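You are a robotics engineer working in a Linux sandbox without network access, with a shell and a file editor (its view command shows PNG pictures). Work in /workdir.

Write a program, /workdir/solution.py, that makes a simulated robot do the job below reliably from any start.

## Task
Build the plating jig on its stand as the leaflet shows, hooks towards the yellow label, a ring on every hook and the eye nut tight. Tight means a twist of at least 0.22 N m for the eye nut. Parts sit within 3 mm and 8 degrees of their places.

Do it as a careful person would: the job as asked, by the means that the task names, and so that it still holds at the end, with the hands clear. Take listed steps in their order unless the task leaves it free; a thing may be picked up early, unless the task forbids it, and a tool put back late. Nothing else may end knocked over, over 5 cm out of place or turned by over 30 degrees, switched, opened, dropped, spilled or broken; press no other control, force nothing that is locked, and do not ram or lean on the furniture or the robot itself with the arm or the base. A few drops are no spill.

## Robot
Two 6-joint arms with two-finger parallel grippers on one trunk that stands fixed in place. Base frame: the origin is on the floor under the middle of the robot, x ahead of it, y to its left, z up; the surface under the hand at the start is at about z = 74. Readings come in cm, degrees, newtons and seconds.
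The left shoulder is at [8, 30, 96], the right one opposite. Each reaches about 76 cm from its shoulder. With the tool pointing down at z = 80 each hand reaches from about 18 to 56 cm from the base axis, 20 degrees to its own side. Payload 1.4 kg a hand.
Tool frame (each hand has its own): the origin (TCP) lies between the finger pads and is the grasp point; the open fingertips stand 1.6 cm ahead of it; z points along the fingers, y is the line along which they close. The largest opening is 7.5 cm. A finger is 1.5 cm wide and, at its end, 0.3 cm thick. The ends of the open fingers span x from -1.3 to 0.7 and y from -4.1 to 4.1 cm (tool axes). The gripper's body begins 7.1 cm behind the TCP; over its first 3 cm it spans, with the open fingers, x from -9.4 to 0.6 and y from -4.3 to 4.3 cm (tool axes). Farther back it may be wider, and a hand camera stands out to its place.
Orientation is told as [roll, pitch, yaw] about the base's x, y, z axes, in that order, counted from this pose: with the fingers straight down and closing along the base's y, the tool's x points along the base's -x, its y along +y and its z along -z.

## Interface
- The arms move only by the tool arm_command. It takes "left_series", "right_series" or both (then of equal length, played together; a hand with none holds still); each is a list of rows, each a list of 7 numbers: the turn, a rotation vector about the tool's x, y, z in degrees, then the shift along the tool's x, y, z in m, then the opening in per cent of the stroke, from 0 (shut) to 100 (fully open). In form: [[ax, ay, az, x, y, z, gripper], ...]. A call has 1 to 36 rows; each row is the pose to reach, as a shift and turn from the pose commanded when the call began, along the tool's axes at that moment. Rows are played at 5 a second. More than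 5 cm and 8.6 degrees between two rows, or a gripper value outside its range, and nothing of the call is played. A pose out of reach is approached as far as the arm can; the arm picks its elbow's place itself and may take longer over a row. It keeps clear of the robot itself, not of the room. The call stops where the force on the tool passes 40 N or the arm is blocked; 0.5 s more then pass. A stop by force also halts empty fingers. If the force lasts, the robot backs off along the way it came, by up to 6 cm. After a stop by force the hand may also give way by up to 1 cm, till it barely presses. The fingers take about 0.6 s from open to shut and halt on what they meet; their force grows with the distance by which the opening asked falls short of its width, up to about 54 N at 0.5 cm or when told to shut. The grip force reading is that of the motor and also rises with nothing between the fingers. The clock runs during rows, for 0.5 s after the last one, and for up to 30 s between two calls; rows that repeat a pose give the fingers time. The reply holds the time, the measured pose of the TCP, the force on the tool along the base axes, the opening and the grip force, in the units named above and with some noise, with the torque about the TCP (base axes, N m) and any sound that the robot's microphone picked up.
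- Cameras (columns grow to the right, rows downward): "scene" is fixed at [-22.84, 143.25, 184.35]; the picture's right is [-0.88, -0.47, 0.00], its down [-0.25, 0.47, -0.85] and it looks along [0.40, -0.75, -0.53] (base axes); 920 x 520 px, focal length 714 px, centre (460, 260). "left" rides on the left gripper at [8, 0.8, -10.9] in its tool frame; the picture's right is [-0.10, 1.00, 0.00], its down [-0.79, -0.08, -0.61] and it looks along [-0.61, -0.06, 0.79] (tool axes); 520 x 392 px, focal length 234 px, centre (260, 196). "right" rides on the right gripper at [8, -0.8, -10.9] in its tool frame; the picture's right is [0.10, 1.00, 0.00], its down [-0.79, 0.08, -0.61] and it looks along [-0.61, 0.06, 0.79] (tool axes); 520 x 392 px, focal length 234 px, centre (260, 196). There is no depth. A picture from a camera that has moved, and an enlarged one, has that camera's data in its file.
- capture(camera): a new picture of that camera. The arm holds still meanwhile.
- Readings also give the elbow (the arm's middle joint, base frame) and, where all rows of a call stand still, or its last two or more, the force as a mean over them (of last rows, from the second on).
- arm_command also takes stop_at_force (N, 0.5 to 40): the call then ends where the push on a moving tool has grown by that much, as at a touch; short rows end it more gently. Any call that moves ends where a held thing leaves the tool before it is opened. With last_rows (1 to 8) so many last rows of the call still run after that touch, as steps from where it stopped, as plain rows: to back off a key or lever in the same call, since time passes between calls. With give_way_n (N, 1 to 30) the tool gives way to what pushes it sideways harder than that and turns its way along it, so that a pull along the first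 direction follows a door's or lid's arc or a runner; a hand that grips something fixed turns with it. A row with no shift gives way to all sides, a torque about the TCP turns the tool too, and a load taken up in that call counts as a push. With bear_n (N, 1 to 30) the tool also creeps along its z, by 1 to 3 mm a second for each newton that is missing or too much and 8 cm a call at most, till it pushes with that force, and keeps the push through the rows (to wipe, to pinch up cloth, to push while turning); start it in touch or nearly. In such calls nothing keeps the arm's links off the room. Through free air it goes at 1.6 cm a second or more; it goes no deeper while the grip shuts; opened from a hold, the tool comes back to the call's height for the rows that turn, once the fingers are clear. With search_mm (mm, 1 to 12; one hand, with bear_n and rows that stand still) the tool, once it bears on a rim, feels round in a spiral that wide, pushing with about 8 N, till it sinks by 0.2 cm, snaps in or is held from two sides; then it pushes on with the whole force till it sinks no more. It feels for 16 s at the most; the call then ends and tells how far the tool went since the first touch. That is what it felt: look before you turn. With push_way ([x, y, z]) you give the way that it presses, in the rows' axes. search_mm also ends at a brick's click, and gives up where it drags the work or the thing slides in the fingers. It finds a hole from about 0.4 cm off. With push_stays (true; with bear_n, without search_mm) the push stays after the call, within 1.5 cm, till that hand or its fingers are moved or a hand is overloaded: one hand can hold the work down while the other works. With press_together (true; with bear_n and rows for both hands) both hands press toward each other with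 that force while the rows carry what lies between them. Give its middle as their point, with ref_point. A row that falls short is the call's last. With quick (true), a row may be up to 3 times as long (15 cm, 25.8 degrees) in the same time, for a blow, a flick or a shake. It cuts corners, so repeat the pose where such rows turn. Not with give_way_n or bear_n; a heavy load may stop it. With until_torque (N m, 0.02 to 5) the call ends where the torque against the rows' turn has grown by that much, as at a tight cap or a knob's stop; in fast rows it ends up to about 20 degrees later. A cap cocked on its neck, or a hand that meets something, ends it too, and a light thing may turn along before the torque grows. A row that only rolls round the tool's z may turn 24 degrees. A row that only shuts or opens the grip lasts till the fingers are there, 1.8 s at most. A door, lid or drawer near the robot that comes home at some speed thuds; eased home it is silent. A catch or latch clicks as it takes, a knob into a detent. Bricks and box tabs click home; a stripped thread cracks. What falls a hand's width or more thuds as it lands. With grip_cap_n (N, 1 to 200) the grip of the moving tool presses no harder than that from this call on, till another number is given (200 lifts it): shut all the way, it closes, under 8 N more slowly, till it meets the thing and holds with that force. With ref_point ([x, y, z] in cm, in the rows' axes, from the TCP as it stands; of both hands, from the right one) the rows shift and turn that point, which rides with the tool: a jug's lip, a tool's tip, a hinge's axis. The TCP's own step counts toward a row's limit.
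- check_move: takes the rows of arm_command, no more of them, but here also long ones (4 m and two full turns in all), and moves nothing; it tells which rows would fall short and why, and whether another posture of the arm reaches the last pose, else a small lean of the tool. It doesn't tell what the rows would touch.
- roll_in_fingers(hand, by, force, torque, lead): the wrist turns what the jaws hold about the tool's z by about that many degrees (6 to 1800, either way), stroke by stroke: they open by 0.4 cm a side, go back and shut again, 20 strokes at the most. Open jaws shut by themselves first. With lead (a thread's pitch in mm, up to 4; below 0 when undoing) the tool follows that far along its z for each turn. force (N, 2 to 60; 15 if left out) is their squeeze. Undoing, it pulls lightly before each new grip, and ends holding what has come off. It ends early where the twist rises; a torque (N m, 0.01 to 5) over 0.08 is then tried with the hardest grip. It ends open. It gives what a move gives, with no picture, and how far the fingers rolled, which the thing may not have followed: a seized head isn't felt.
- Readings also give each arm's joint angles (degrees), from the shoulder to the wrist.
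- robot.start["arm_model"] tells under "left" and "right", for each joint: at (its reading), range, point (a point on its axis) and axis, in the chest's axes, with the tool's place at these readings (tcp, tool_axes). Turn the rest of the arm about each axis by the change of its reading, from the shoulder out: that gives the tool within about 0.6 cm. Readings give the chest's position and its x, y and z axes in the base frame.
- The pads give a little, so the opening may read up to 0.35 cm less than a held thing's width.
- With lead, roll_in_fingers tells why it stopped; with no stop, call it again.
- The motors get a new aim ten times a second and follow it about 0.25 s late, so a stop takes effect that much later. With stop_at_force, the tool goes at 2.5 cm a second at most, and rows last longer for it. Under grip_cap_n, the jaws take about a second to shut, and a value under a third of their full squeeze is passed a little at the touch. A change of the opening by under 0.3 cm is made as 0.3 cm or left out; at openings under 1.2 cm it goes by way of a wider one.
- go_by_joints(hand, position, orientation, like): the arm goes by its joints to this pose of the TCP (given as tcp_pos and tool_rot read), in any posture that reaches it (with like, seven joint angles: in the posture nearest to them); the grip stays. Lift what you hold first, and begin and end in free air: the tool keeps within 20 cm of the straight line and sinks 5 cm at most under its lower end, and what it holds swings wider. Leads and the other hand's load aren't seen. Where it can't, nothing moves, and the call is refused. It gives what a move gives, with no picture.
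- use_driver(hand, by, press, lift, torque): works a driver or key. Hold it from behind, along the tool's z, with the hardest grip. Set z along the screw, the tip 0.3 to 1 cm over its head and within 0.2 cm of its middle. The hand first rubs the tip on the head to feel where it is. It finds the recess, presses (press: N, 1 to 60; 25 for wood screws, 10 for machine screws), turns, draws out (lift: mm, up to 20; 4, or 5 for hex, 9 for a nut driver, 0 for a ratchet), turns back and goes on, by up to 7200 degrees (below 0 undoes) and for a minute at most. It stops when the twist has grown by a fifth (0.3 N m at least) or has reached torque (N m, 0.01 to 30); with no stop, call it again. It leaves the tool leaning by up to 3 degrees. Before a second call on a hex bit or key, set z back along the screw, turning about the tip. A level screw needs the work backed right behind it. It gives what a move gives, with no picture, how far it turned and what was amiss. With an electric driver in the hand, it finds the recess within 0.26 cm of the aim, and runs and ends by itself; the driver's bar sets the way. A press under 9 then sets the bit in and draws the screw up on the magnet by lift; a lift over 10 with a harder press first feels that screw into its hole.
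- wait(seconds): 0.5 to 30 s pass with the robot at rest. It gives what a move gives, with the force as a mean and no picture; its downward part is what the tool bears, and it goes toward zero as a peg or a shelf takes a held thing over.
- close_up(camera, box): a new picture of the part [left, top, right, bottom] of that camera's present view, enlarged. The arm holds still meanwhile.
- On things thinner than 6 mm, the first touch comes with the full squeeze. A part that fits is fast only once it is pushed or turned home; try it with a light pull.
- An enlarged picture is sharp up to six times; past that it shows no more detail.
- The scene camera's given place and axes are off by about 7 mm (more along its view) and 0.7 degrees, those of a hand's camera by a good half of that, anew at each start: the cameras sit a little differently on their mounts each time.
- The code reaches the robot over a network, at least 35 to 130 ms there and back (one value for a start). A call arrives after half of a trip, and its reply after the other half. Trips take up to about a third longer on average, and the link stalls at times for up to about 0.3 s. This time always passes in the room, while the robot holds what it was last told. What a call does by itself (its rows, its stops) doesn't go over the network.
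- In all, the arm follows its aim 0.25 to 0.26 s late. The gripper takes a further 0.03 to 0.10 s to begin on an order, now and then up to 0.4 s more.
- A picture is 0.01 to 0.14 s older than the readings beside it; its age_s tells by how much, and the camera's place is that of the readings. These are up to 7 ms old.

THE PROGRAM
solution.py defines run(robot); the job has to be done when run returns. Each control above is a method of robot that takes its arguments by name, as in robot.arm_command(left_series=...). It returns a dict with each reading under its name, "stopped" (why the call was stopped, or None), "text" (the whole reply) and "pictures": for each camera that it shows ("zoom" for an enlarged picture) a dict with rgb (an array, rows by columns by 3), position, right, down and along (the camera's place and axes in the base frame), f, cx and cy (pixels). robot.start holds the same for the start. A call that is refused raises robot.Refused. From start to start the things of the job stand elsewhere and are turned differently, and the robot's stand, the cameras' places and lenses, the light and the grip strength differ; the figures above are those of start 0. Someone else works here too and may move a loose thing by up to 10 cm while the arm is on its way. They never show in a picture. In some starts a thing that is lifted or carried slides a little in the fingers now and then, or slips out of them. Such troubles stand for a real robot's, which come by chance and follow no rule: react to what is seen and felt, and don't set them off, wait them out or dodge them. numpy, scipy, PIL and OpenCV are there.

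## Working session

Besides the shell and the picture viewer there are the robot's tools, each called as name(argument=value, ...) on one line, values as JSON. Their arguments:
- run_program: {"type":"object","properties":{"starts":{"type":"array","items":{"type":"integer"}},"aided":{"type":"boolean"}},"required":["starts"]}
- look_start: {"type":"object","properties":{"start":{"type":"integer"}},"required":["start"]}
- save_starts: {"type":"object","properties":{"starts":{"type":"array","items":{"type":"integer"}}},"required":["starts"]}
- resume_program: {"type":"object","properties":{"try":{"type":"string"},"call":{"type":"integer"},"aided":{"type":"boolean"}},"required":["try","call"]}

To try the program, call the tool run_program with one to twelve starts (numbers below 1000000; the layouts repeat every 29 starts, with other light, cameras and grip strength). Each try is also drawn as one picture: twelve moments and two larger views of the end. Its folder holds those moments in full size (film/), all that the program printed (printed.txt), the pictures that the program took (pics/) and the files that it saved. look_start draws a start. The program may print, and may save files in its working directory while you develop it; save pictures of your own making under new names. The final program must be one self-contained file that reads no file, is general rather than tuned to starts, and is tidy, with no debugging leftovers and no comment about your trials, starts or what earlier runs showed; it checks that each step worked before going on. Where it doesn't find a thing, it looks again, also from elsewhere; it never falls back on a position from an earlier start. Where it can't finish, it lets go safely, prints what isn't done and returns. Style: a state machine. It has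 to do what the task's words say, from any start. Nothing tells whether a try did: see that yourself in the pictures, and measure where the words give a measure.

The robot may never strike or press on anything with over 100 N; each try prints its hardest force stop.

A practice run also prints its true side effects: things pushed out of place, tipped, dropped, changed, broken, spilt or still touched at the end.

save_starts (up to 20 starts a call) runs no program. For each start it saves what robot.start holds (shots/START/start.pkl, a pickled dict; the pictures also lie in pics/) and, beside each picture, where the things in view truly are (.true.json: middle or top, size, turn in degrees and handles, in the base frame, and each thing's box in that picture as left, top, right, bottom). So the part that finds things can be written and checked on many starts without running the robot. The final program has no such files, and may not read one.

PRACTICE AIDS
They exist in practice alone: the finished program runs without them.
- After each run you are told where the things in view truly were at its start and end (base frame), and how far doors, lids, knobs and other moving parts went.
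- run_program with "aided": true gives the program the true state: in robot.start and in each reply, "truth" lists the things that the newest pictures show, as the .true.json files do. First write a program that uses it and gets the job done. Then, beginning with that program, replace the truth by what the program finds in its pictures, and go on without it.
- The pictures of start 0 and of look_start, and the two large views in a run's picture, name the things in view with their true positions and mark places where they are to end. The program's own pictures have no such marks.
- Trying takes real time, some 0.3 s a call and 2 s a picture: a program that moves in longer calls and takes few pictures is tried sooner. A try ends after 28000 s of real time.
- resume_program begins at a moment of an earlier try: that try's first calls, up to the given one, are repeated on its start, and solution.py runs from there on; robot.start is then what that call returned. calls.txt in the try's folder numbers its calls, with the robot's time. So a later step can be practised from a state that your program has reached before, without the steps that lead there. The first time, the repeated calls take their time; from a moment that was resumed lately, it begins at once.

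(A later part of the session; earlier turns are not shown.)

```bash
cd /workdir; wc -l src/*; cat mk.sh; cat src/a_head.py src/b_shapes.py
```

```text
   178 src/a_head.py
   217 src/b_shapes.py
   468 src/c_vision.py
   244 src/d_hand.py
   502 src/e_bench.py
   370 src/f_plan.py
   622 src/g_job.py
  2601 total
#!/bin/bash
cd /workdir; cat src/*.py "$@" > solution.py; python -c "import ast;ast.parse(open('solution.py').read())"
"""Builds the plating jig: tubes, hook bars, rings, washer and eye nut, in the leaflet's order.

One Kalman filter holds the arms' calibration, the cameras' mounts and the pose of every thing; it is fed by
fitting the things' outlines to pictures. A sampling planner picks hand, grasp and path for each part, and a
state machine takes each part from "find" to "check". Lengths are in cm, angles in degrees unless noted.
"""
import itertools
import math
from collections import Counter, namedtuple
from functools import lru_cache

import cv2
import numpy as np
from scipy.optimize import linear_sum_assignment
from scipy.sparse.csgraph import shortest_path
from scipy.spatial import ConvexHull
from scipy.spatial.distance import cdist
from scipy.spatial.transform import Rotation

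TABLE = 74.0
SIDES = {"left": 1.0, "right": -1.0}
RANDOM = np.random.default_rng(0)


class Trouble(Exception):
    """A step did not work out; the state machine decides what comes next."""


class Slip(Trouble):
    """A held part has left the fingers."""


# ---------------------------------------------------------------- poses

def unit(v):
    v = np.asarray(v, float)
    return v / (np.linalg.norm(v, axis=-1, keepdims=True) + 1e-12)


def rotation(vector):
    """Rotation matrix of a rotation vector in radians."""
    return cv2.Rodrigues(np.asarray(vector, float))[0]


def rotation_vector(R):
    axis = np.array([R[2, 1] - R[1, 2], R[0, 2] - R[2, 0], R[1, 0] - R[0, 1]]) / 2
    sine, cosine = np.linalg.norm(axis), (np.trace(R) - 1) / 2
    if sine < 1e-6:
        return axis if cosine > 0 else cv2.Rodrigues(np.ascontiguousarray(R))[0].ravel()
    return axis * math.atan2(sine, cosine) / sine


def turn(axis, degrees):
    """Pose (or stack of poses) turned about the x, y or z axis."""
    a = np.radians(np.asarray(degrees, float))
    T = np.zeros(a.shape + (4, 4))
    k = "xyz".index(axis)
    i, j = (k + 1) % 3, (k + 2) % 3
    T[..., k, k] = T[..., 3, 3] = 1
    T[..., i, i] = T[..., j, j] = np.cos(a)
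    T[..., j, i] = np.sin(a)
    T[..., i, j] = -np.sin(a)
    return T


def shift(x=0.0, y=0.0, z=0.0):
    """Pose (or stack of poses) shifted from the origin."""
    p = np.stack(np.broadcast_arrays(x, y, z), -1)
    T = np.tile(np.eye(4), p.shape[:-1] + (1, 1))
    T[..., :3, 3] = p
    return T


def pose(R, p):
    T = np.eye(4)
    T[:3, :3], T[:3, 3] = R, p
    return T


def inverse(T):
    return np.linalg.inv(T)


def carry(T, points):
    """Points of a frame, seen from its parent."""
    return np.asarray(points, float) @ np.swapaxes(T[..., :3, :3], -1, -2) + (
        T[:3, 3] if T.ndim == 2 else T[..., None, :3, 3])


def nudge(step):
    """Pose of a small step: three shifts and a rotation vector in radians."""
    return pose(rotation(step[3:]), step[:3])


def step_of(T):
    return np.r_[T[:3, 3], rotation_vector(T[:3, :3])]


def apart(A, B):
    """Distance and angle between two poses."""
    step = step_of(inverse(A) @ B)
    return np.linalg.norm(step[:3]), math.degrees(np.linalg.norm(step[3:]))


def spread(*sigmas):
    """Covariance of a pose from standard deviations: (shift, angle) or three shifts and three angles."""
    s = np.repeat(np.array(sigmas, float), 6 // len(sigmas))
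    return np.diag(np.r_[s[:3], np.radians(s[3:])] ** 2)


def ramp(x, low, high):
    return np.clip((x - low) / (high - low), 0, 1)


def azimuth_of(v):
    return math.degrees(math.atan2(v[1], v[0]))


DOWN = turn("y", 180)


def pointing(azimuth, pitch, roll=0.0):
    """Tool orientation: fingers raised by pitch from straight down, towards the azimuth."""
    return turn("z", azimuth) @ turn("y", -np.asarray(pitch)) @ DOWN @ turn("z", roll)


# ---------------------------------------------------------------- the arms' kinematics

LIMITS = np.array([[-148, 173], [-88, 118], [2, 175], [-88, 88], [2, 178], [-118, 118]], float)
UPPER_ARM, FOREARM, FOREARM_RISE, WRIST, HAND, HAND_OFFSET, SHOULDER = 26.4, 24.5, 6.0, 7.4, 16.63, 4.4, 2.0
JOINT_AXES = (2, 1, 1, 1, 0, 2)


def links(sign, q):
    """Frames of the six joints and of the tool, from the arm's base; sign is 1 on the left."""
    q = np.asarray(q, float)
    base = turn("z", -sign * q[..., 0])
    shoulder = base @ shift(SHOULDER) @ turn("y", q[..., 1])
    elbow = shoulder @ shift(z=UPPER_ARM) @ turn("y", q[..., 2] - 90)
    wrist = elbow @ shift(FOREARM, 0, FOREARM_RISE) @ turn("y", q[..., 3] - 90)
    swing = wrist @ shift(z=-WRIST) @ turn("x", sign * (q[..., 4] - 90))
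    roll = swing @ turn("z", sign * q[..., 5])
    return base, shoulder, elbow, wrist, swing, roll, roll @ shift(-HAND_OFFSET, 0, -HAND) @ DOWN


def moments(sign, q, weights):
    """Joint torques in N m that hold up some weights: each a link's number, a point on it, and newtons."""
    frames, torques = links(sign, q), np.zeros(np.shape(q))
    for link, point, newtons in weights:
        place = (frames[link] @ [*point, 1])[..., :3]
        for k, T in enumerate(frames[:min(link + 1, 6)]):
            torques[..., k] += np.cross(T[..., :3, JOINT_AXES[k]], place - T[..., :3, 3])[..., 2] * newtons / 100
    return torques * [-sign, 1, 1, 1, sign, sign]


def joints_for(sign, T):
    """Joint angles for tool poses in the arm's base, and how many degrees they have to spare."""
    R = T[..., :3, :3]
    V = T[..., :3, 3] - R @ [HAND_OFFSET, 0, HAND]
    azimuth = np.degrees(np.arctan2(V[..., 1], V[..., 0]))
    level = turn("z", -azimuth)[..., :3, :3] @ R
    pitch = np.arctan2(-level[..., 0, 2], -level[..., 2, 2])
    swing = np.degrees(np.arcsin(np.clip(level[..., 1, 2], -1, 1)))
    out = np.hypot(V[..., 0], V[..., 1]) - SHOULDER + WRIST * np.sin(pitch)
    up = V[..., 2] + WRIST * np.cos(pitch)
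    fore = math.hypot(FOREARM, FOREARM_RISE)
    cosine = (out ** 2 + up ** 2 - UPPER_ARM ** 2 - fore ** 2) / (2 * UPPER_ARM * fore)
    bend = np.arccos(np.clip(cosine, -1, 1))
    shoulder = np.degrees(np.arctan2(out, up) - np.arctan2(fore * np.sin(bend), UPPER_ARM + fore * np.cos(bend)))
    elbow = np.degrees(bend + math.atan2(FOREARM_RISE, FOREARM))
    wrist = (np.degrees(pitch) - shoulder - elbow) % 360 - 180
    rest = (turn("x", -swing) @ turn("y", -np.degrees(pitch)))[..., :3, :3] @ level @ DOWN[:3, :3]
    roll = np.degrees(np.arctan2(rest[..., 1, 0], rest[..., 0, 0]))
    q = np.stack([-sign * azimuth, shoulder, elbow, wrist, 90 + sign * swing, sign * roll], -1)
    spare = np.minimum(q - LIMITS[:, 0], LIMITS[:, 1] - q)
    spare[..., 2] = np.minimum(spare[..., 2], (np.degrees(bend) - 14) / 2 - 100 * np.maximum(cosine - 1, 0))
    spare[..., 4] -= 8
    return q, spare.min(-1)


# ---------------------------------------------------------------- shapes of the things

def block(xs, ys, zs):
    return np.array([[x, y, z] for x in xs for y in ys for z in zs], float)


def circle(radius, count, z=0.0):
    a = np.arange(count) * 2 * math.pi / count
    return np.c_[radius * np.cos(a), radius * np.sin(a), np.full(count, z)]


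def drum(radius, low, high, count=32):
    return np.vstack([circle(radius, count, low), circle(radius, count, high)])


def upright_circle(radius, z=0.0):
    return circle(radius, 48)[:, [2, 0, 1]] + [0, 0, z]


def rounded_triangle(side, radius):
    """Centre line of a triangle in the y-z plane, apex up, about its centroid."""
    points = []
    for corner in (90, 210, 330):
        centre = side / math.sqrt(3) * np.array([math.cos(math.radians(corner)), math.sin(math.radians(corner))])
        arc = np.radians(corner + np.linspace(-60, 60, 5))
        points += list(centre + radius * np.c_[np.cos(arc), np.sin(arc)])
        ahead = np.array([math.cos(math.radians(corner + 150)), math.sin(math.radians(corner + 150))])
        points += list(points[-1] + np.arange(1, 12)[:, None] / 12 * side * ahead)
    return np.c_[np.zeros(len(points)), points]


class Shape:
    """Painted convex pieces and at most one closed wire.

    slim is half the width of its thinnest telling part; rough is how far its outline may be misjudged.
    """

    def __init__(self, pieces=(), wire=None, slim=0.5, rough=0.02):
        self.pieces, self.wire, self.slim, self.rough = pieces, wire, slim, rough
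        self.paints = np.array([paint for _, paint in pieces] + ([wire[2]] if wire else []))
        self.planes, self.first = np.zeros((0, 4)), []
        self.ends, self.faces, self.owner = np.zeros((0, 2, 3)), np.zeros((0, 2, 4)), np.zeros(0, int)
        for index, (points, _) in enumerate(pieces):
            hull = ConvexHull(points)
            self.first.append(len(self.planes))
            self.planes = np.vstack([self.planes, np.unique(hull.equations.round(5) + 0.0, axis=0)])
            creases = [(np.delete(corners, k), [face, other])
                       for face, (corners, others) in enumerate(zip(hull.simplices, hull.neighbors))
                       for k, other in enumerate(others)
                       if other > face and hull.equations[face, :3] @ hull.equations[other, :3] < 0.9999]
            self.ends = np.vstack([self.ends, [points[corners] for corners, _ in creases]])
            self.faces = np.vstack([self.faces, [hull.equations[pair] for _, pair in creases]])
            self.owner = np.r_[self.owner, [index] * len(creases)]
        self.boxes = np.array([[points.min(0), points.max(0)] for points, _ in pieces]
                              + ([[wire[0].min(0) - wire[1], wire[0].max(0) + wire[1]]] if wire else []))
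        self.corners = block(*np.array([self.boxes[:, 0].min(0), self.boxes[:, 1].max(0)]).T)
        self.middle = self.corners.mean(0)
        self.radius = np.linalg.norm(self.corners[0] - self.middle)

    def depths(self, eye, rays):
        """How far along each ray each part is met; infinite for a miss."""
        found = []
        if self.first:
            slope = rays @ self.planes[:, :3].T
            t = -(self.planes[:, :3] @ eye + self.planes[:, 3]) / np.where(np.abs(slope) < 1e-9, 1e-9, slope)
            enter = np.maximum.reduceat(np.where(slope < 0, t, -np.inf), self.first, 1)
            leave = np.minimum.reduceat(np.where(slope >= 0, t, np.inf), self.first, 1)
            found.append(np.where((enter < leave) & (enter > 0), enter, np.inf))
        if self.wire:
            line, length = self.wire[0] - eye, np.linalg.norm(rays, axis=1, keepdims=True)
            along = rays / length @ line.T
            hit = ((line ** 2).sum(1) - along ** 2 < self.wire[1] ** 2) & (along > 0)
            found.append(np.where(hit, along, np.inf).min(1, keepdims=True) / length)
        return np.hstack(found)

    def distance(self, points):
        """Distance of points from the shape, never overstated; negative inside."""
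        beyond = np.maximum(self.boxes[:, 0] - points[:, None], points[:, None] - self.boxes[:, 1])
        distance = np.linalg.norm(np.maximum(beyond, 0), axis=2) + np.minimum(beyond.max(2), 0)
        if self.first:
            faces = np.maximum.reduceat(points @ self.planes[:, :3].T + self.planes[:, 3], self.first, 1)
            distance[:, :len(self.first)] = np.maximum(distance[:, :len(self.first)], faces)
        if self.wire:
            distance[:, -1] = cdist(points, self.wire[0]).min(1) - self.wire[1]
        return distance.min(1)

    def rim(self, eye):
        """The outline as seen from the eye: its segments, their outward directions and their parts.

        Glossy green shows no colour at a grazing angle; wood is told by the edges of its top.
        """
        grazing = 0.14 * (self.paints[self.owner] == "green") * np.linalg.norm(eye - self.ends.mean(1), axis=1)
        facing = self.faces[..., :3] @ eye + self.faces[..., 3] > grazing[:, None] * (self.faces[..., 2] > 0.9)
        top_of_wood = (self.faces[..., 2] > 0.9).any(1) & facing.any(1)
        on_rim = np.where(self.paints[self.owner] == "wood", top_of_wood, facing[:, 0] != facing[:, 1])
        ends, outward, owner = self.ends[on_rim], self.faces[on_rim, :, :3].sum(1), self.owner[on_rim]
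        if self.wire:
            line = np.stack([self.wire[0], np.roll(self.wire[0], 1, 0)], 1)
            across = unit(np.cross(line[:, 1] - line[:, 0], line[:, 0] - eye))
            for side in (across, -across):
                ends = np.vstack([ends, line + self.wire[1] * side[:, None]])
                outward, owner = np.vstack([outward, side]), np.r_[owner, [len(self.first)] * len(line)]
        return ends, outward, owner


PLATE_TOP, POST_TOP, STUD_FOOT, STUD_TOP = 1.6, 24.0, 24.4, 26.2
TUBE_LENGTH, HUB_HEIGHT, WASHER_HEIGHT, EYE_CENTRE = 6.0, 1.6, 0.5, 3.55
HOOK_PLACES = (-12.0, -4.0, 4.0, 12.0)
HOOK_PROFILE = ((-0.5, 1.04), (-1.59, 1.04), (-2.18, 0.42), (-2.88, 0.42), (-3.68, 1.28))
DIP_X, DIP_Z = -2.53, 0.42
SLOT_PITCH, ROW_PITCH, RACK_FLOOR, RACK_TOP = 4.2, 7.8, 0.94, 2.1


def bar_pieces():
    section = [(x * a, 0.74 + z * b) for x, z in ((0.52, 0.54), (0.45, 0.61)) for a in (1, -1) for b in (1, -1)]
    hub = [block((-half, half), (-half, half), zs) for half, zs in ((1.38, (0.09, 1.53)), (1.2, (0, HUB_HEIGHT)))]
    pieces = [(np.vstack(hub), "green")]
    pieces += [(np.array([(x, sign * y, z) for x, z in section for y in (1.4, 13.0)]), "green") for sign in (1, -1)]
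    for place in HOOK_PLACES:
        for stretch in zip(HOOK_PROFILE, HOOK_PROFILE[1:]):
            corners = [(x, place + y, z - down) for x, z in stretch for y in (-0.28, 0.28) for down in (0, 0.27)]
            pieces.append((np.array(corners), "mirror"))
    return pieces


def rack_pieces():
    pieces = [(block((-8.47, 8.47), (-11.97, 11.97), (0, RACK_FLOOR)), "wood")]
    for slot in (np.arange(4) - 1.5) * SLOT_PITCH:
        pieces += [(block((slot + side * 0.32, slot + side * 0.84), (-11.2, 11.2), (RACK_FLOOR, RACK_TOP)), "wood")
                   for side in (1, -1)]
    return pieces


@lru_cache(maxsize=None)
def hand_shape(opening):
    """Fingers and gripper body in the tool's frame."""
    pieces = [(block((-9.4, 0.6), (-4.5, 4.5), (-9.0, -7.1)), "gripper"),
              (drum(3.0, -19.0, -9.0, 8) - [HAND_OFFSET, 0, 0], "gripper")]
    stations = ((1.6, -0.55, 0.0, 0.22), (-1.5, -3.3, 0.0, 0.72), (-5.7, -7.0, 0.35, 2.7))
    for sign in (1, -1):
        for pair, paint in ((stations[:2], "finger"), (stations[1:], "gripper")):
            pieces.append((np.array([(x, sign * (opening / 2 + y), z) for z, back, inner, outer in pair
                                     for x in (back, 0.62) for y in (inner, outer)]), paint))
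        pieces.append((block((-9.4, 0.62), sign * (opening / 2 + np.array([0.35, 2.7])), (-7.1, -5.7)), "gripper"))
    return Shape(pieces, slim=0.6)


SHAPES = {
    "stand": Shape([(block((-6, 6), (-8.5, 8.5), (0, PLATE_TOP)), "grey"),
                    (np.vstack([block((-0.6, 0.6), (-0.6, 0.6), (PLATE_TOP, POST_TOP)),
                                block((-0.4, 0.4), (-0.4, 0.4), (STUD_FOOT,))]), "copper"),
                    (np.vstack([drum(0.36, STUD_FOOT, STUD_TOP - 0.2, 16), circle(0.31, 16, STUD_TOP)]), "copper")],
                   slim=0.6),
    "rack": Shape(rack_pieces(), slim=0.2, rough=0.04),
    "leaflet": Shape([(carry(turn("y", 30), block((0, 0.2), (-21, 21), (0, 30.7))), "paper")], slim=3.0, rough=0.3),
    "tube": Shape([(drum(1.4, -TUBE_LENGTH / 2, TUBE_LENGTH / 2), "yellow")], slim=1.0),
    "bar": Shape(bar_pieces(), slim=0.5),
    "washer": Shape([(drum(1.4, -WASHER_HEIGHT / 2, WASHER_HEIGHT / 2), "copper")], slim=0.4),
    "nut": Shape([(drum(1.2, 0, 1.4), "copper")]
                 + [(block((-0.25, 0.25), (0.58 * sign, 1.12 * sign), (1.4, 2.4)), "copper") for sign in (1, -1)],
                 wire=(upright_circle(1.35, EYE_CENTRE), 0.35, "copper"), slim=0.35),
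    "large ring": Shape(wire=(upright_circle(2.16), 0.245, "steel"), slim=0.2, rough=0.03),
    "triangle ring": Shape(wire=(rounded_triangle(3.0, 0.65), 0.205, "steel"), slim=0.2, rough=0.03),
    "small ring": Shape(wire=(upright_circle(1.5), 0.2, "brass"), slim=0.2, rough=0.03),
}
STACK_KINDS = ("tube", "bar", "washer", "nut")
RING_KINDS = ("large ring", "triangle ring", "small ring")
RING_SLOTS = [(kind, shift((slot - 1.5) * SLOT_PITCH, (1 - row) * ROW_PITCH, RACK_FLOOR - SHAPES[kind].corners[0, 2]))
              for row, kind in enumerate(RING_KINDS) for slot in range(4)]
LINK_SHAPES = {1: Shape([(block((-3, 3), (-3.3, 3.3), (-3, UPPER_ARM + 3)), "robot")]),
               2: Shape([(block((-3, FOREARM + 3), (-3.3, 3.3), (0, FOREARM_RISE + 3)), "robot")]),
               3: Shape([(block((-3, 7), (-3.3, 3.3), (-WRIST - 3, 3)), "robot")])}
POST = Shape(SHAPES["stand"].pieces[1:])
JIG = Shape([(block((-6, 2.5), (-14.5, 14.5), (0, 25.5)), "unknown")])
CAMERA = Shape([(block((7, 10.5), (-2.5, 2.5), (-13.6, -10.2)), "robot"),
                (block((0, 7), (-1, 1), (-13, -11)), "robot")])
CHEST = Shape([(block((-20, 9), (-45, 45), (-16, -5)), "robot")])
FOG = Shape([(block((0, 60), (-70, 70), (0, 27)), "unknown")])
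MIST = Shape([(block((18, 100), (-70, 110), (0, 7)), "unknown")])


@lru_cache(maxsize=None)
def hand_balls(sign):
    """Balls that fill the shut hand, in the tool's frame: centre, radius, extra room wanted, and way of opening."""
    rows = ((1.45, (-0.45, 0.45), 0.12, 0.17, 0), (0.7, (-1.1, -0.35, 0.38), 0.18, 0.22, 0),
            (-0.3, (-1.9, -0.8, 0.3), 0.27, 0.3, 0), (-1.5, (-2.9, -1.3, 0.25), 0.37, 0.4, 0.1),
            (-3.0, (-4.0, -2.0, -0.1), 0.8, 0.7, 0.1), (-4.7, (-5.2, -2.8, -0.4), 1.25, 1.0, 0.2),
            (-6.4, (-8.2, -5.4, -2.8, -0.5), 1.5, 1.2, 0.2))
    balls = [(x, side * y, z, radius, room, side) for z, xs, y, radius, room in rows for x in xs for side in (1, -1)]
    balls += [(x, y, -8.05, 1.1, 0.2, 0) for x in (-8.5, -5.8, -3.0, -0.4) for y in (-3.5, -1.75, 0, 1.75, 3.5)]
    balls += [(-HAND_OFFSET, 0, -11.5, 3.3, 0.5, 0), (-HAND_OFFSET, 0, -HAND, 3.8, 0.8, 0), (2, 0, -12, 0.9, 0.3, 0),
              (5, 0, -12, 0.9, 0.3, 0), (8.8, 0.8 * sign, -11.9, 1.7, 0.2, 0)]
    return np.array(balls)


ARM_BALLS = {1: np.array([(0, 0, z, 4.2, 1.0) for z in (14, 20, UPPER_ARM)]),
             2: np.array([(x, 0, FOREARM_RISE, 3.8, 1.0) for x in (4, 9, 14, 19, FOREARM)]),
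             3: np.array([(4, 0, -WRIST, 3.3, 1.0)])}


@lru_cache(maxsize=None)
def load_balls(kind):
    """Balls that fill a carried thing, in its own frame."""
    if kind == "bar":
        balls = [(0, y, 0.75, 0.7) for y in np.linspace(-12.4, 12.4, 19)] + [(0, 0, 0.8, 0.8)]
        balls += [(x, y, 0.7, 0.65) for y in HOOK_PLACES for x in (-1.8, -3.1)]
    elif kind == "tube":
        balls = [(0, 0, z, 1.4) for z in (-1.6, 0, 1.6)]
    elif kind == "nut":
        balls = [(0, 0, 1.2, 1.2), (0, 0, EYE_CENTRE, 1.7)]
    elif kind == "washer":
        balls = [(*point, 0.25) for point in circle(1.15, 8)]
    else:
        balls = [(*point, SHAPES[kind].wire[1]) for point in SHAPES[kind].wire[0][::3]]
    return np.c_[balls, np.zeros((len(balls), 2))]
```

```bash
cd /workdir; cat src/d_hand.py
```

```text
# ---------------------------------------------------------------- moving an arm

STROKE, GAPE, LET_GO = 7.5, 2.0, 1.3
FULL_SQUEEZE, LOOSE_SQUEEZE = 200, 10
PLAY = np.array([0.2, 0.03, 0.05, 0.06, 0.08, 0.18])
SOFTNESS = np.array([0.75, 0.8, 0.75, 5.4, 5.4, 5.4])
FRICTION = np.array([0.62, 0.27, 0.56, 0.81, 0.77, 0.94])
FRICTION_PER_TORQUE = np.array([0, 0.156, 0.11, 0.62, 1.3, 0])
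OWN_WEIGHTS = ((2, (0, 0, 0), 7.0), (3, (0, 0, 0), 15.0), (6, (-HAND_OFFSET, 0, -10), 5.0))
LOAD_WEIGHTS = {"bar": 1.66, "nut": 0.6}
RUN_UP = np.array([0.5, 0.7, 0.8, 0.8, 0.7, 0.8])


def pose_from_reading(position, angles):
    roll, pitch, yaw = angles
    return shift(*position) @ turn("z", yaw) @ turn("y", pitch) @ turn("x", roll) @ DOWN


def camera_from_picture(picture):
    u, _, v = np.linalg.svd(np.array([picture["right"], picture["down"], picture["along"]]).T)
    return pose(u @ v, picture["position"])


def between(A, B, spacing=1.0):
    """Poses on the straight way from A to B, A left out."""
    distance, angle = apart(A, B)
    step, count = step_of(inverse(A) @ B), int(max(distance, angle / 3) / spacing) + 1
    return np.array([A @ nudge(step * k / count) for k in range(1, count + 1)])


class Hand:
    """One arm. Its soft joints trail their aims by sag and friction, so the aims lead by as much.

    For each joint a local bias and the friction's scale are learnt as the arm moves.
    """

    def __init__(self, robot, belief, side):
        start = robot.start
        self.robot, self.belief, self.side, self.sign = robot, belief, side, SIDES[side]
        self.origin = shift(*start["chest position"]) @ shift(6, 30 * self.sign)
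        read = pose_from_reading(start[side + "_tcp_pos"], start[side + "_tool_rot"])
        self.reading = joints_for(self.sign, inverse(self.origin) @ read)[0]
        self.joints, self.aim, self.heading = self.reading.copy(), self.reading.copy(), np.zeros(6)
        self.lag, self.lag_doubt = np.tile([0.0, 1.0], (6, 1)), np.tile(np.diag([0.15, 0.12]) ** 2, (6, 1, 1))
        camera = camera_from_picture(start["pictures"][side])
        self.mount = pose((inverse(read) @ camera)[:3, :3], (8.01, 0.784 * self.sign, -10.93))
        self.picture_shift = shift(*(read @ self.mount - camera)[:3, 3])
        self.base = Frame(belief, None, self.origin, spread(0.8, 1.0))
        self.linkage = Linkage(belief, self.base, self.sign, self.joints)
        self.tool = Frame(belief, self.linkage, np.eye(4), self.wobble())
        self.camera = Frame(belief, self.tool, self.mount, spread(0.4, 0.5))
        self.opening = self.width = STROKE
        self.cast, self.wood_seen = np.zeros(3), 0
        self.load = self.hold = self.partner = None
        self.reply, self.adrift, self.first_picture = start, False, start["pictures"][side]

    def wobble(self):
        """Covariance of the part of the tool's pose error that changes with every move."""
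        T = self.linkage.world()
        effect = np.kron(np.eye(2), T[:3, :3].T) @ self.linkage.own_effect(T[:3, 3])
        return effect @ effect.T * math.radians(0.16) ** 2 + spread(0.09, 0.15)

    def pose(self):
        return self.tool.world()

    def frames(self, joints):
        """World frames of the links and of the tool at these joint angles."""
        frames = [self.base.T @ link for link in links(self.sign, joints + self.linkage.offsets)]
        return frames[:-1] + [frames[-1] @ self.tool.T]

    def solve(self, T):
        """Joint angles that truly bring the tool to T, and the degrees that they have to spare."""
        joints, spare = joints_for(self.sign, inverse(self.base.T) @ T @ inverse(self.tool.T))
        joints = joints - self.linkage.offsets
        return joints, np.minimum(spare, np.minimum(joints - LIMITS[:, 0], LIMITS[:, 1] - joints).min(-1) - 1.5)

    def parts(self, joints=None):
        """Shapes and poses of the hand and the arm."""
        frames = self.frames(self.joints if joints is None else joints)
        return [(hand_shape(round(self.width, 1)), frames[-1])] + [(s, frames[k]) for k, s in LINK_SHAPES.items()]

    def bulk(self):
        """Generous balls round the arm, for the other one to keep out of: centres and radii."""
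        frames = self.frames(self.joints)
        groups = [(frames[-1], np.array([(0, 0, -1, 5.0), (-4.4, 0, -7, 8.0), (-4.4, 0, -16, 4.5), (8, 0, -12, 3.0)])),
                  (frames[1], np.array([(0, 0, 0, 6.0), (0, 0, 7, 5.0)]))]
        groups += [(frames[k], balls) for k, balls in ARM_BALLS.items()]
        return np.vstack([np.c_[carry(T, balls[:, :3]), balls[:, 3] + 2.0] for T, balls in groups])

    def take_pose(self, read):
        reading = joints_for(self.sign, inverse(self.origin) @ read)[0]
        moved = np.linalg.norm(reading - self.reading)
        self.joints, self.reading = np.clip(self.joints, reading - PLAY, reading + PLAY), reading
        self.linkage.read(self.joints)
        if moved > 0.25:
            self.belief.fade(self.tool, math.exp(-moved / 25) * (1 - 0.15 * min(moved / 2, 1)), self.wobble())

    def take(self, reply):
        self.reply, self.width = reply, reply[self.side + "_grip_width"]
        self.take_pose(pose_from_reading(reply[self.side + "_tcp_pos"], reply[self.side + "_tool_rot"]))

    def picture(self, box=None):
        reply = self.robot.capture(camera=self.side) if box is None else self.robot.close_up(camera=self.side, box=box)
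        picture = reply["pictures"][self.side if box is None else "zoom"]
        self.take_pose(self.picture_shift @ camera_from_picture(picture) @ inverse(self.mount))
        return View(picture, self.camera, self.cast)

    def order(self, control, **arguments):
        """Calls the robot; a stop makes the measured poses the aims of both arms. Says whether there was none."""
        try:
            reply = getattr(self.robot, control)(**arguments)
        except self.robot.Refused as refusal:
            raise Trouble(f"a move was refused: {refusal}") from refusal
        for hand in (self, self.partner):
            hand.take(reply)
            if reply["stopped"]:
                hand.lose_aim()
        return not reply["stopped"]

    def lose_aim(self):
        self.aim, self.heading, self.adrift = self.reading.copy(), np.zeros(6), True

    def play(self, aims, **options):
        """Plays joint aims as rows; says whether they all ran."""
        poses = list(links(self.sign, np.vstack([self.aim, aims]))[-1])
        rows = poses[:1]
        for T in poses[1:]:
            distance, angle = apart(rows[-1], T)
            rows += [T] if distance < 4.8 and angle < 8.2 else list(between(rows[-1], T, 2.5))
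        ran = True
        for first in range(0, len(rows) - 1, 36):
            steps = [step_of(inverse(rows[first]) @ T) for T in rows[first + 1:first + 37]]
            series = [[*np.degrees(step[3:]).tolist(), *(step[:3] / 100).tolist(), self.opening / STROKE * 100]
                      for step in steps]
            ran = self.order("arm_command", **{self.side + "_series": series}, **options)
            self.aim, fell_short = joints_for(self.sign, rows[first + len(steps)])[0], "out of reach" in self.reply["text"]
            self.adrift |= fell_short
            if not ran or fell_short and np.abs(self.aim - self.reading).max() > 3:
                self.lose_aim()
                ran = False
                break
        for hand in (self, self.partner):
            hand.check_load()
        return ran

    def anchor(self):
        """After a stop the commanded pose is known only roughly; this sets it to the present pose."""
        position, angles, joints = (self.reply[self.side + key] for key in ("_tcp_pos", "_tool_rot", "_joint angles"))
        try:
            if self.order("go_by_joints", hand=self.side, position=position, orientation=angles, like=joints):
                self.aim = joints_for(self.sign, inverse(self.origin) @ pose_from_reading(position, angles))[0]
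        except Trouble as trouble:
            print(f"anchoring the {self.side} arm: {trouble}")
        self.adrift, self.heading = False, np.zeros(6)

    def check_load(self):
        left_the_tool = f"({self.side} hand): the held thing left" in (self.reply["stopped"] or "")
        if self.load is not None and (self.width < 0.08 or left_the_tool):
            thing, self.load = self.load, None
            thing.lose(thing.world())
            self.grip(self.hold.width + LET_GO, 3)
            raise Slip(f"the {thing.kind} slipped out")

    def schedule(self, path, pace):
        """Joint goals, one a row, that start and end gently; pace 1 is about 17 cm a second."""
        path = np.vstack([np.linspace(a, b, int(np.abs(b - a).max() / 3) + 2)[:-1] for a, b in zip(path, path[1:])]
                         + [path[-1:]])
        tools = links(self.sign, path)[-1]
        spans = [max(d / 3.5, a / 6.5) for d, a in map(apart, tools, tools[1:])]
        clock = np.r_[0, np.cumsum(np.maximum(spans, np.abs(np.diff(path, axis=0)).max(1) / 7))]
        count = int(clock[-1] / pace + 2.3 * min(1.0, math.sqrt(clock[-1] / pace))) + 1
        speeds = np.minimum(np.minimum(np.arange(count) + 1, count - np.arange(count) - 0.4) / 3, 1)
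        return np.array([np.interp(np.cumsum(speeds) / speeds.sum() * clock[-1], clock, q) for q in path.T]).T

    def steer(self, goals, free=True, press=0.0, **options):
        """Plays joint goals, pressing down with so many newtons. Only free moves teach the lags."""
        weight, centre = (0.0, np.zeros(3)) if self.load is None else (
            LOAD_WEIGHTS.get(self.load.kind, 0.2), self.load.T[:3, 3])
        own, extra = (moments(self.sign, goals, each) for each in (OWN_WEIGHTS, [(6, centre, weight - press)]))
        sags, bands = SOFTNESS * (extra + 0.04 * own), FRICTION + FRICTION_PER_TORQUE * np.abs(own + extra)
        before, keep = self.joints, math.exp(-np.linalg.norm(goals[-1] - self.joints) / 30)
        self.lag[:, 0] *= keep
        self.lag_doubt = self.lag_doubt * np.outer([keep, 1], [keep, 1]) + np.diag([0.15 ** 2 * (1 - keep ** 2), 1e-5])
        aims, turned_at = [], before
        for goal, sag, band in zip(goals, sags, bands):
            moving = np.abs(goal - turned_at) > 0.1
            self.heading = np.where(moving, np.sign(goal - turned_at), self.heading)
            turned_at = np.where(moving, goal, turned_at)
            aims.append(goal + sag + self.lag[:, 0] + self.heading * band * self.lag[:, 1])
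        ran = self.play(np.clip(aims + aims[-1:], LIMITS[:, 0] + 0.5, LIMITS[:, 1] - 0.5), **options)
        slid = np.minimum(np.abs(self.joints - before), np.abs(goals[-1] - goals[-5:][0]) / 0.7) > RUN_UP
        for k in np.flatnonzero(slid) if ran and free else []:
            self.learn_lag(k, np.array([1, self.heading[k] * bands[-1, k]]), self.aim[k] - self.joints[k] - sags[-1, k])
        return ran

    def learn_lag(self, joint, row, lag):
        doubt = self.lag_doubt[joint]
        gain = doubt @ row / (row @ doubt @ row + 0.18 ** 2)
        self.lag[joint] += gain * np.clip(lag - row @ self.lag[joint], -0.6, 0.6)
        doubt -= np.outer(gain, row @ doubt)

    def follow(self, path, pace=1.0, free=True, **options):
        if self.adrift:
            self.anchor()
        return self.steer(self.schedule(np.vstack([self.joints, path]), pace), free, **options)

    def trace(self, poses, pace=0.5, free=True, **options):
        path, spare = self.solve(np.asarray(poses))
        if spare.min() < -1.0:
            raise Trouble("a pose is out of reach")
        return self.follow(path, pace, free, **options)

    def line(self, T, pace=0.5, free=True, **options):
        return self.trace(between(self.pose(), T), pace, free, **options)

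    def miss(self, T):
        return self.pose()[:3, 3] - T[:3, 3]

    def settle(self, T, away, tolerances, attempts=2):
        """While T is missed, backs off and comes again with every joint sliding, so that the lags repeat."""
        for attempt in range(attempts):
            if np.linalg.norm(self.miss(T) / tolerances) < 1 + 0.25 * attempt:
                return
            goal = self.solve(T)[0]
            back = self.solve(shift(*away) @ T)[0] - goal
            back = np.where(np.abs(back) > RUN_UP, back, np.copysign(RUN_UP, back + 0.1))
            self.steer(goal + np.array([0.7, 1, 1, 1, 0.7, 0.4, 0.15, 0, 0])[:, None] * back, free=False)
            self.lag[:, 0] += 0.7 * np.clip(goal - self.joints, -0.6, 0.6)

    def stir_round(self, T, radius, press):
        """Presses down at T while circling and wagging, so that the load finds its way in."""
        phase = np.arange(14) * math.pi / 3.5
        size = radius * np.minimum(np.arange(14) + 1, 14 - np.arange(14)).clip(0, 3) / 3
        centre = shift(*self.load.world()[:3, 3])
        wag = centre @ turn("z", 8 * size * np.sin(0.6 * phase)) @ inverse(centre)
        poses = shift(size * np.cos(phase), size * np.sin(phase)) @ wag @ T
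        self.steer(self.solve(np.concatenate([poses, [T]]))[0], free=False, press=press)

    def grip(self, opening, rows=2, squeeze=FULL_SQUEEZE):
        self.opening = opening
        self.play([self.aim] * rows, grip_cap_n=squeeze)
        return self.width
```

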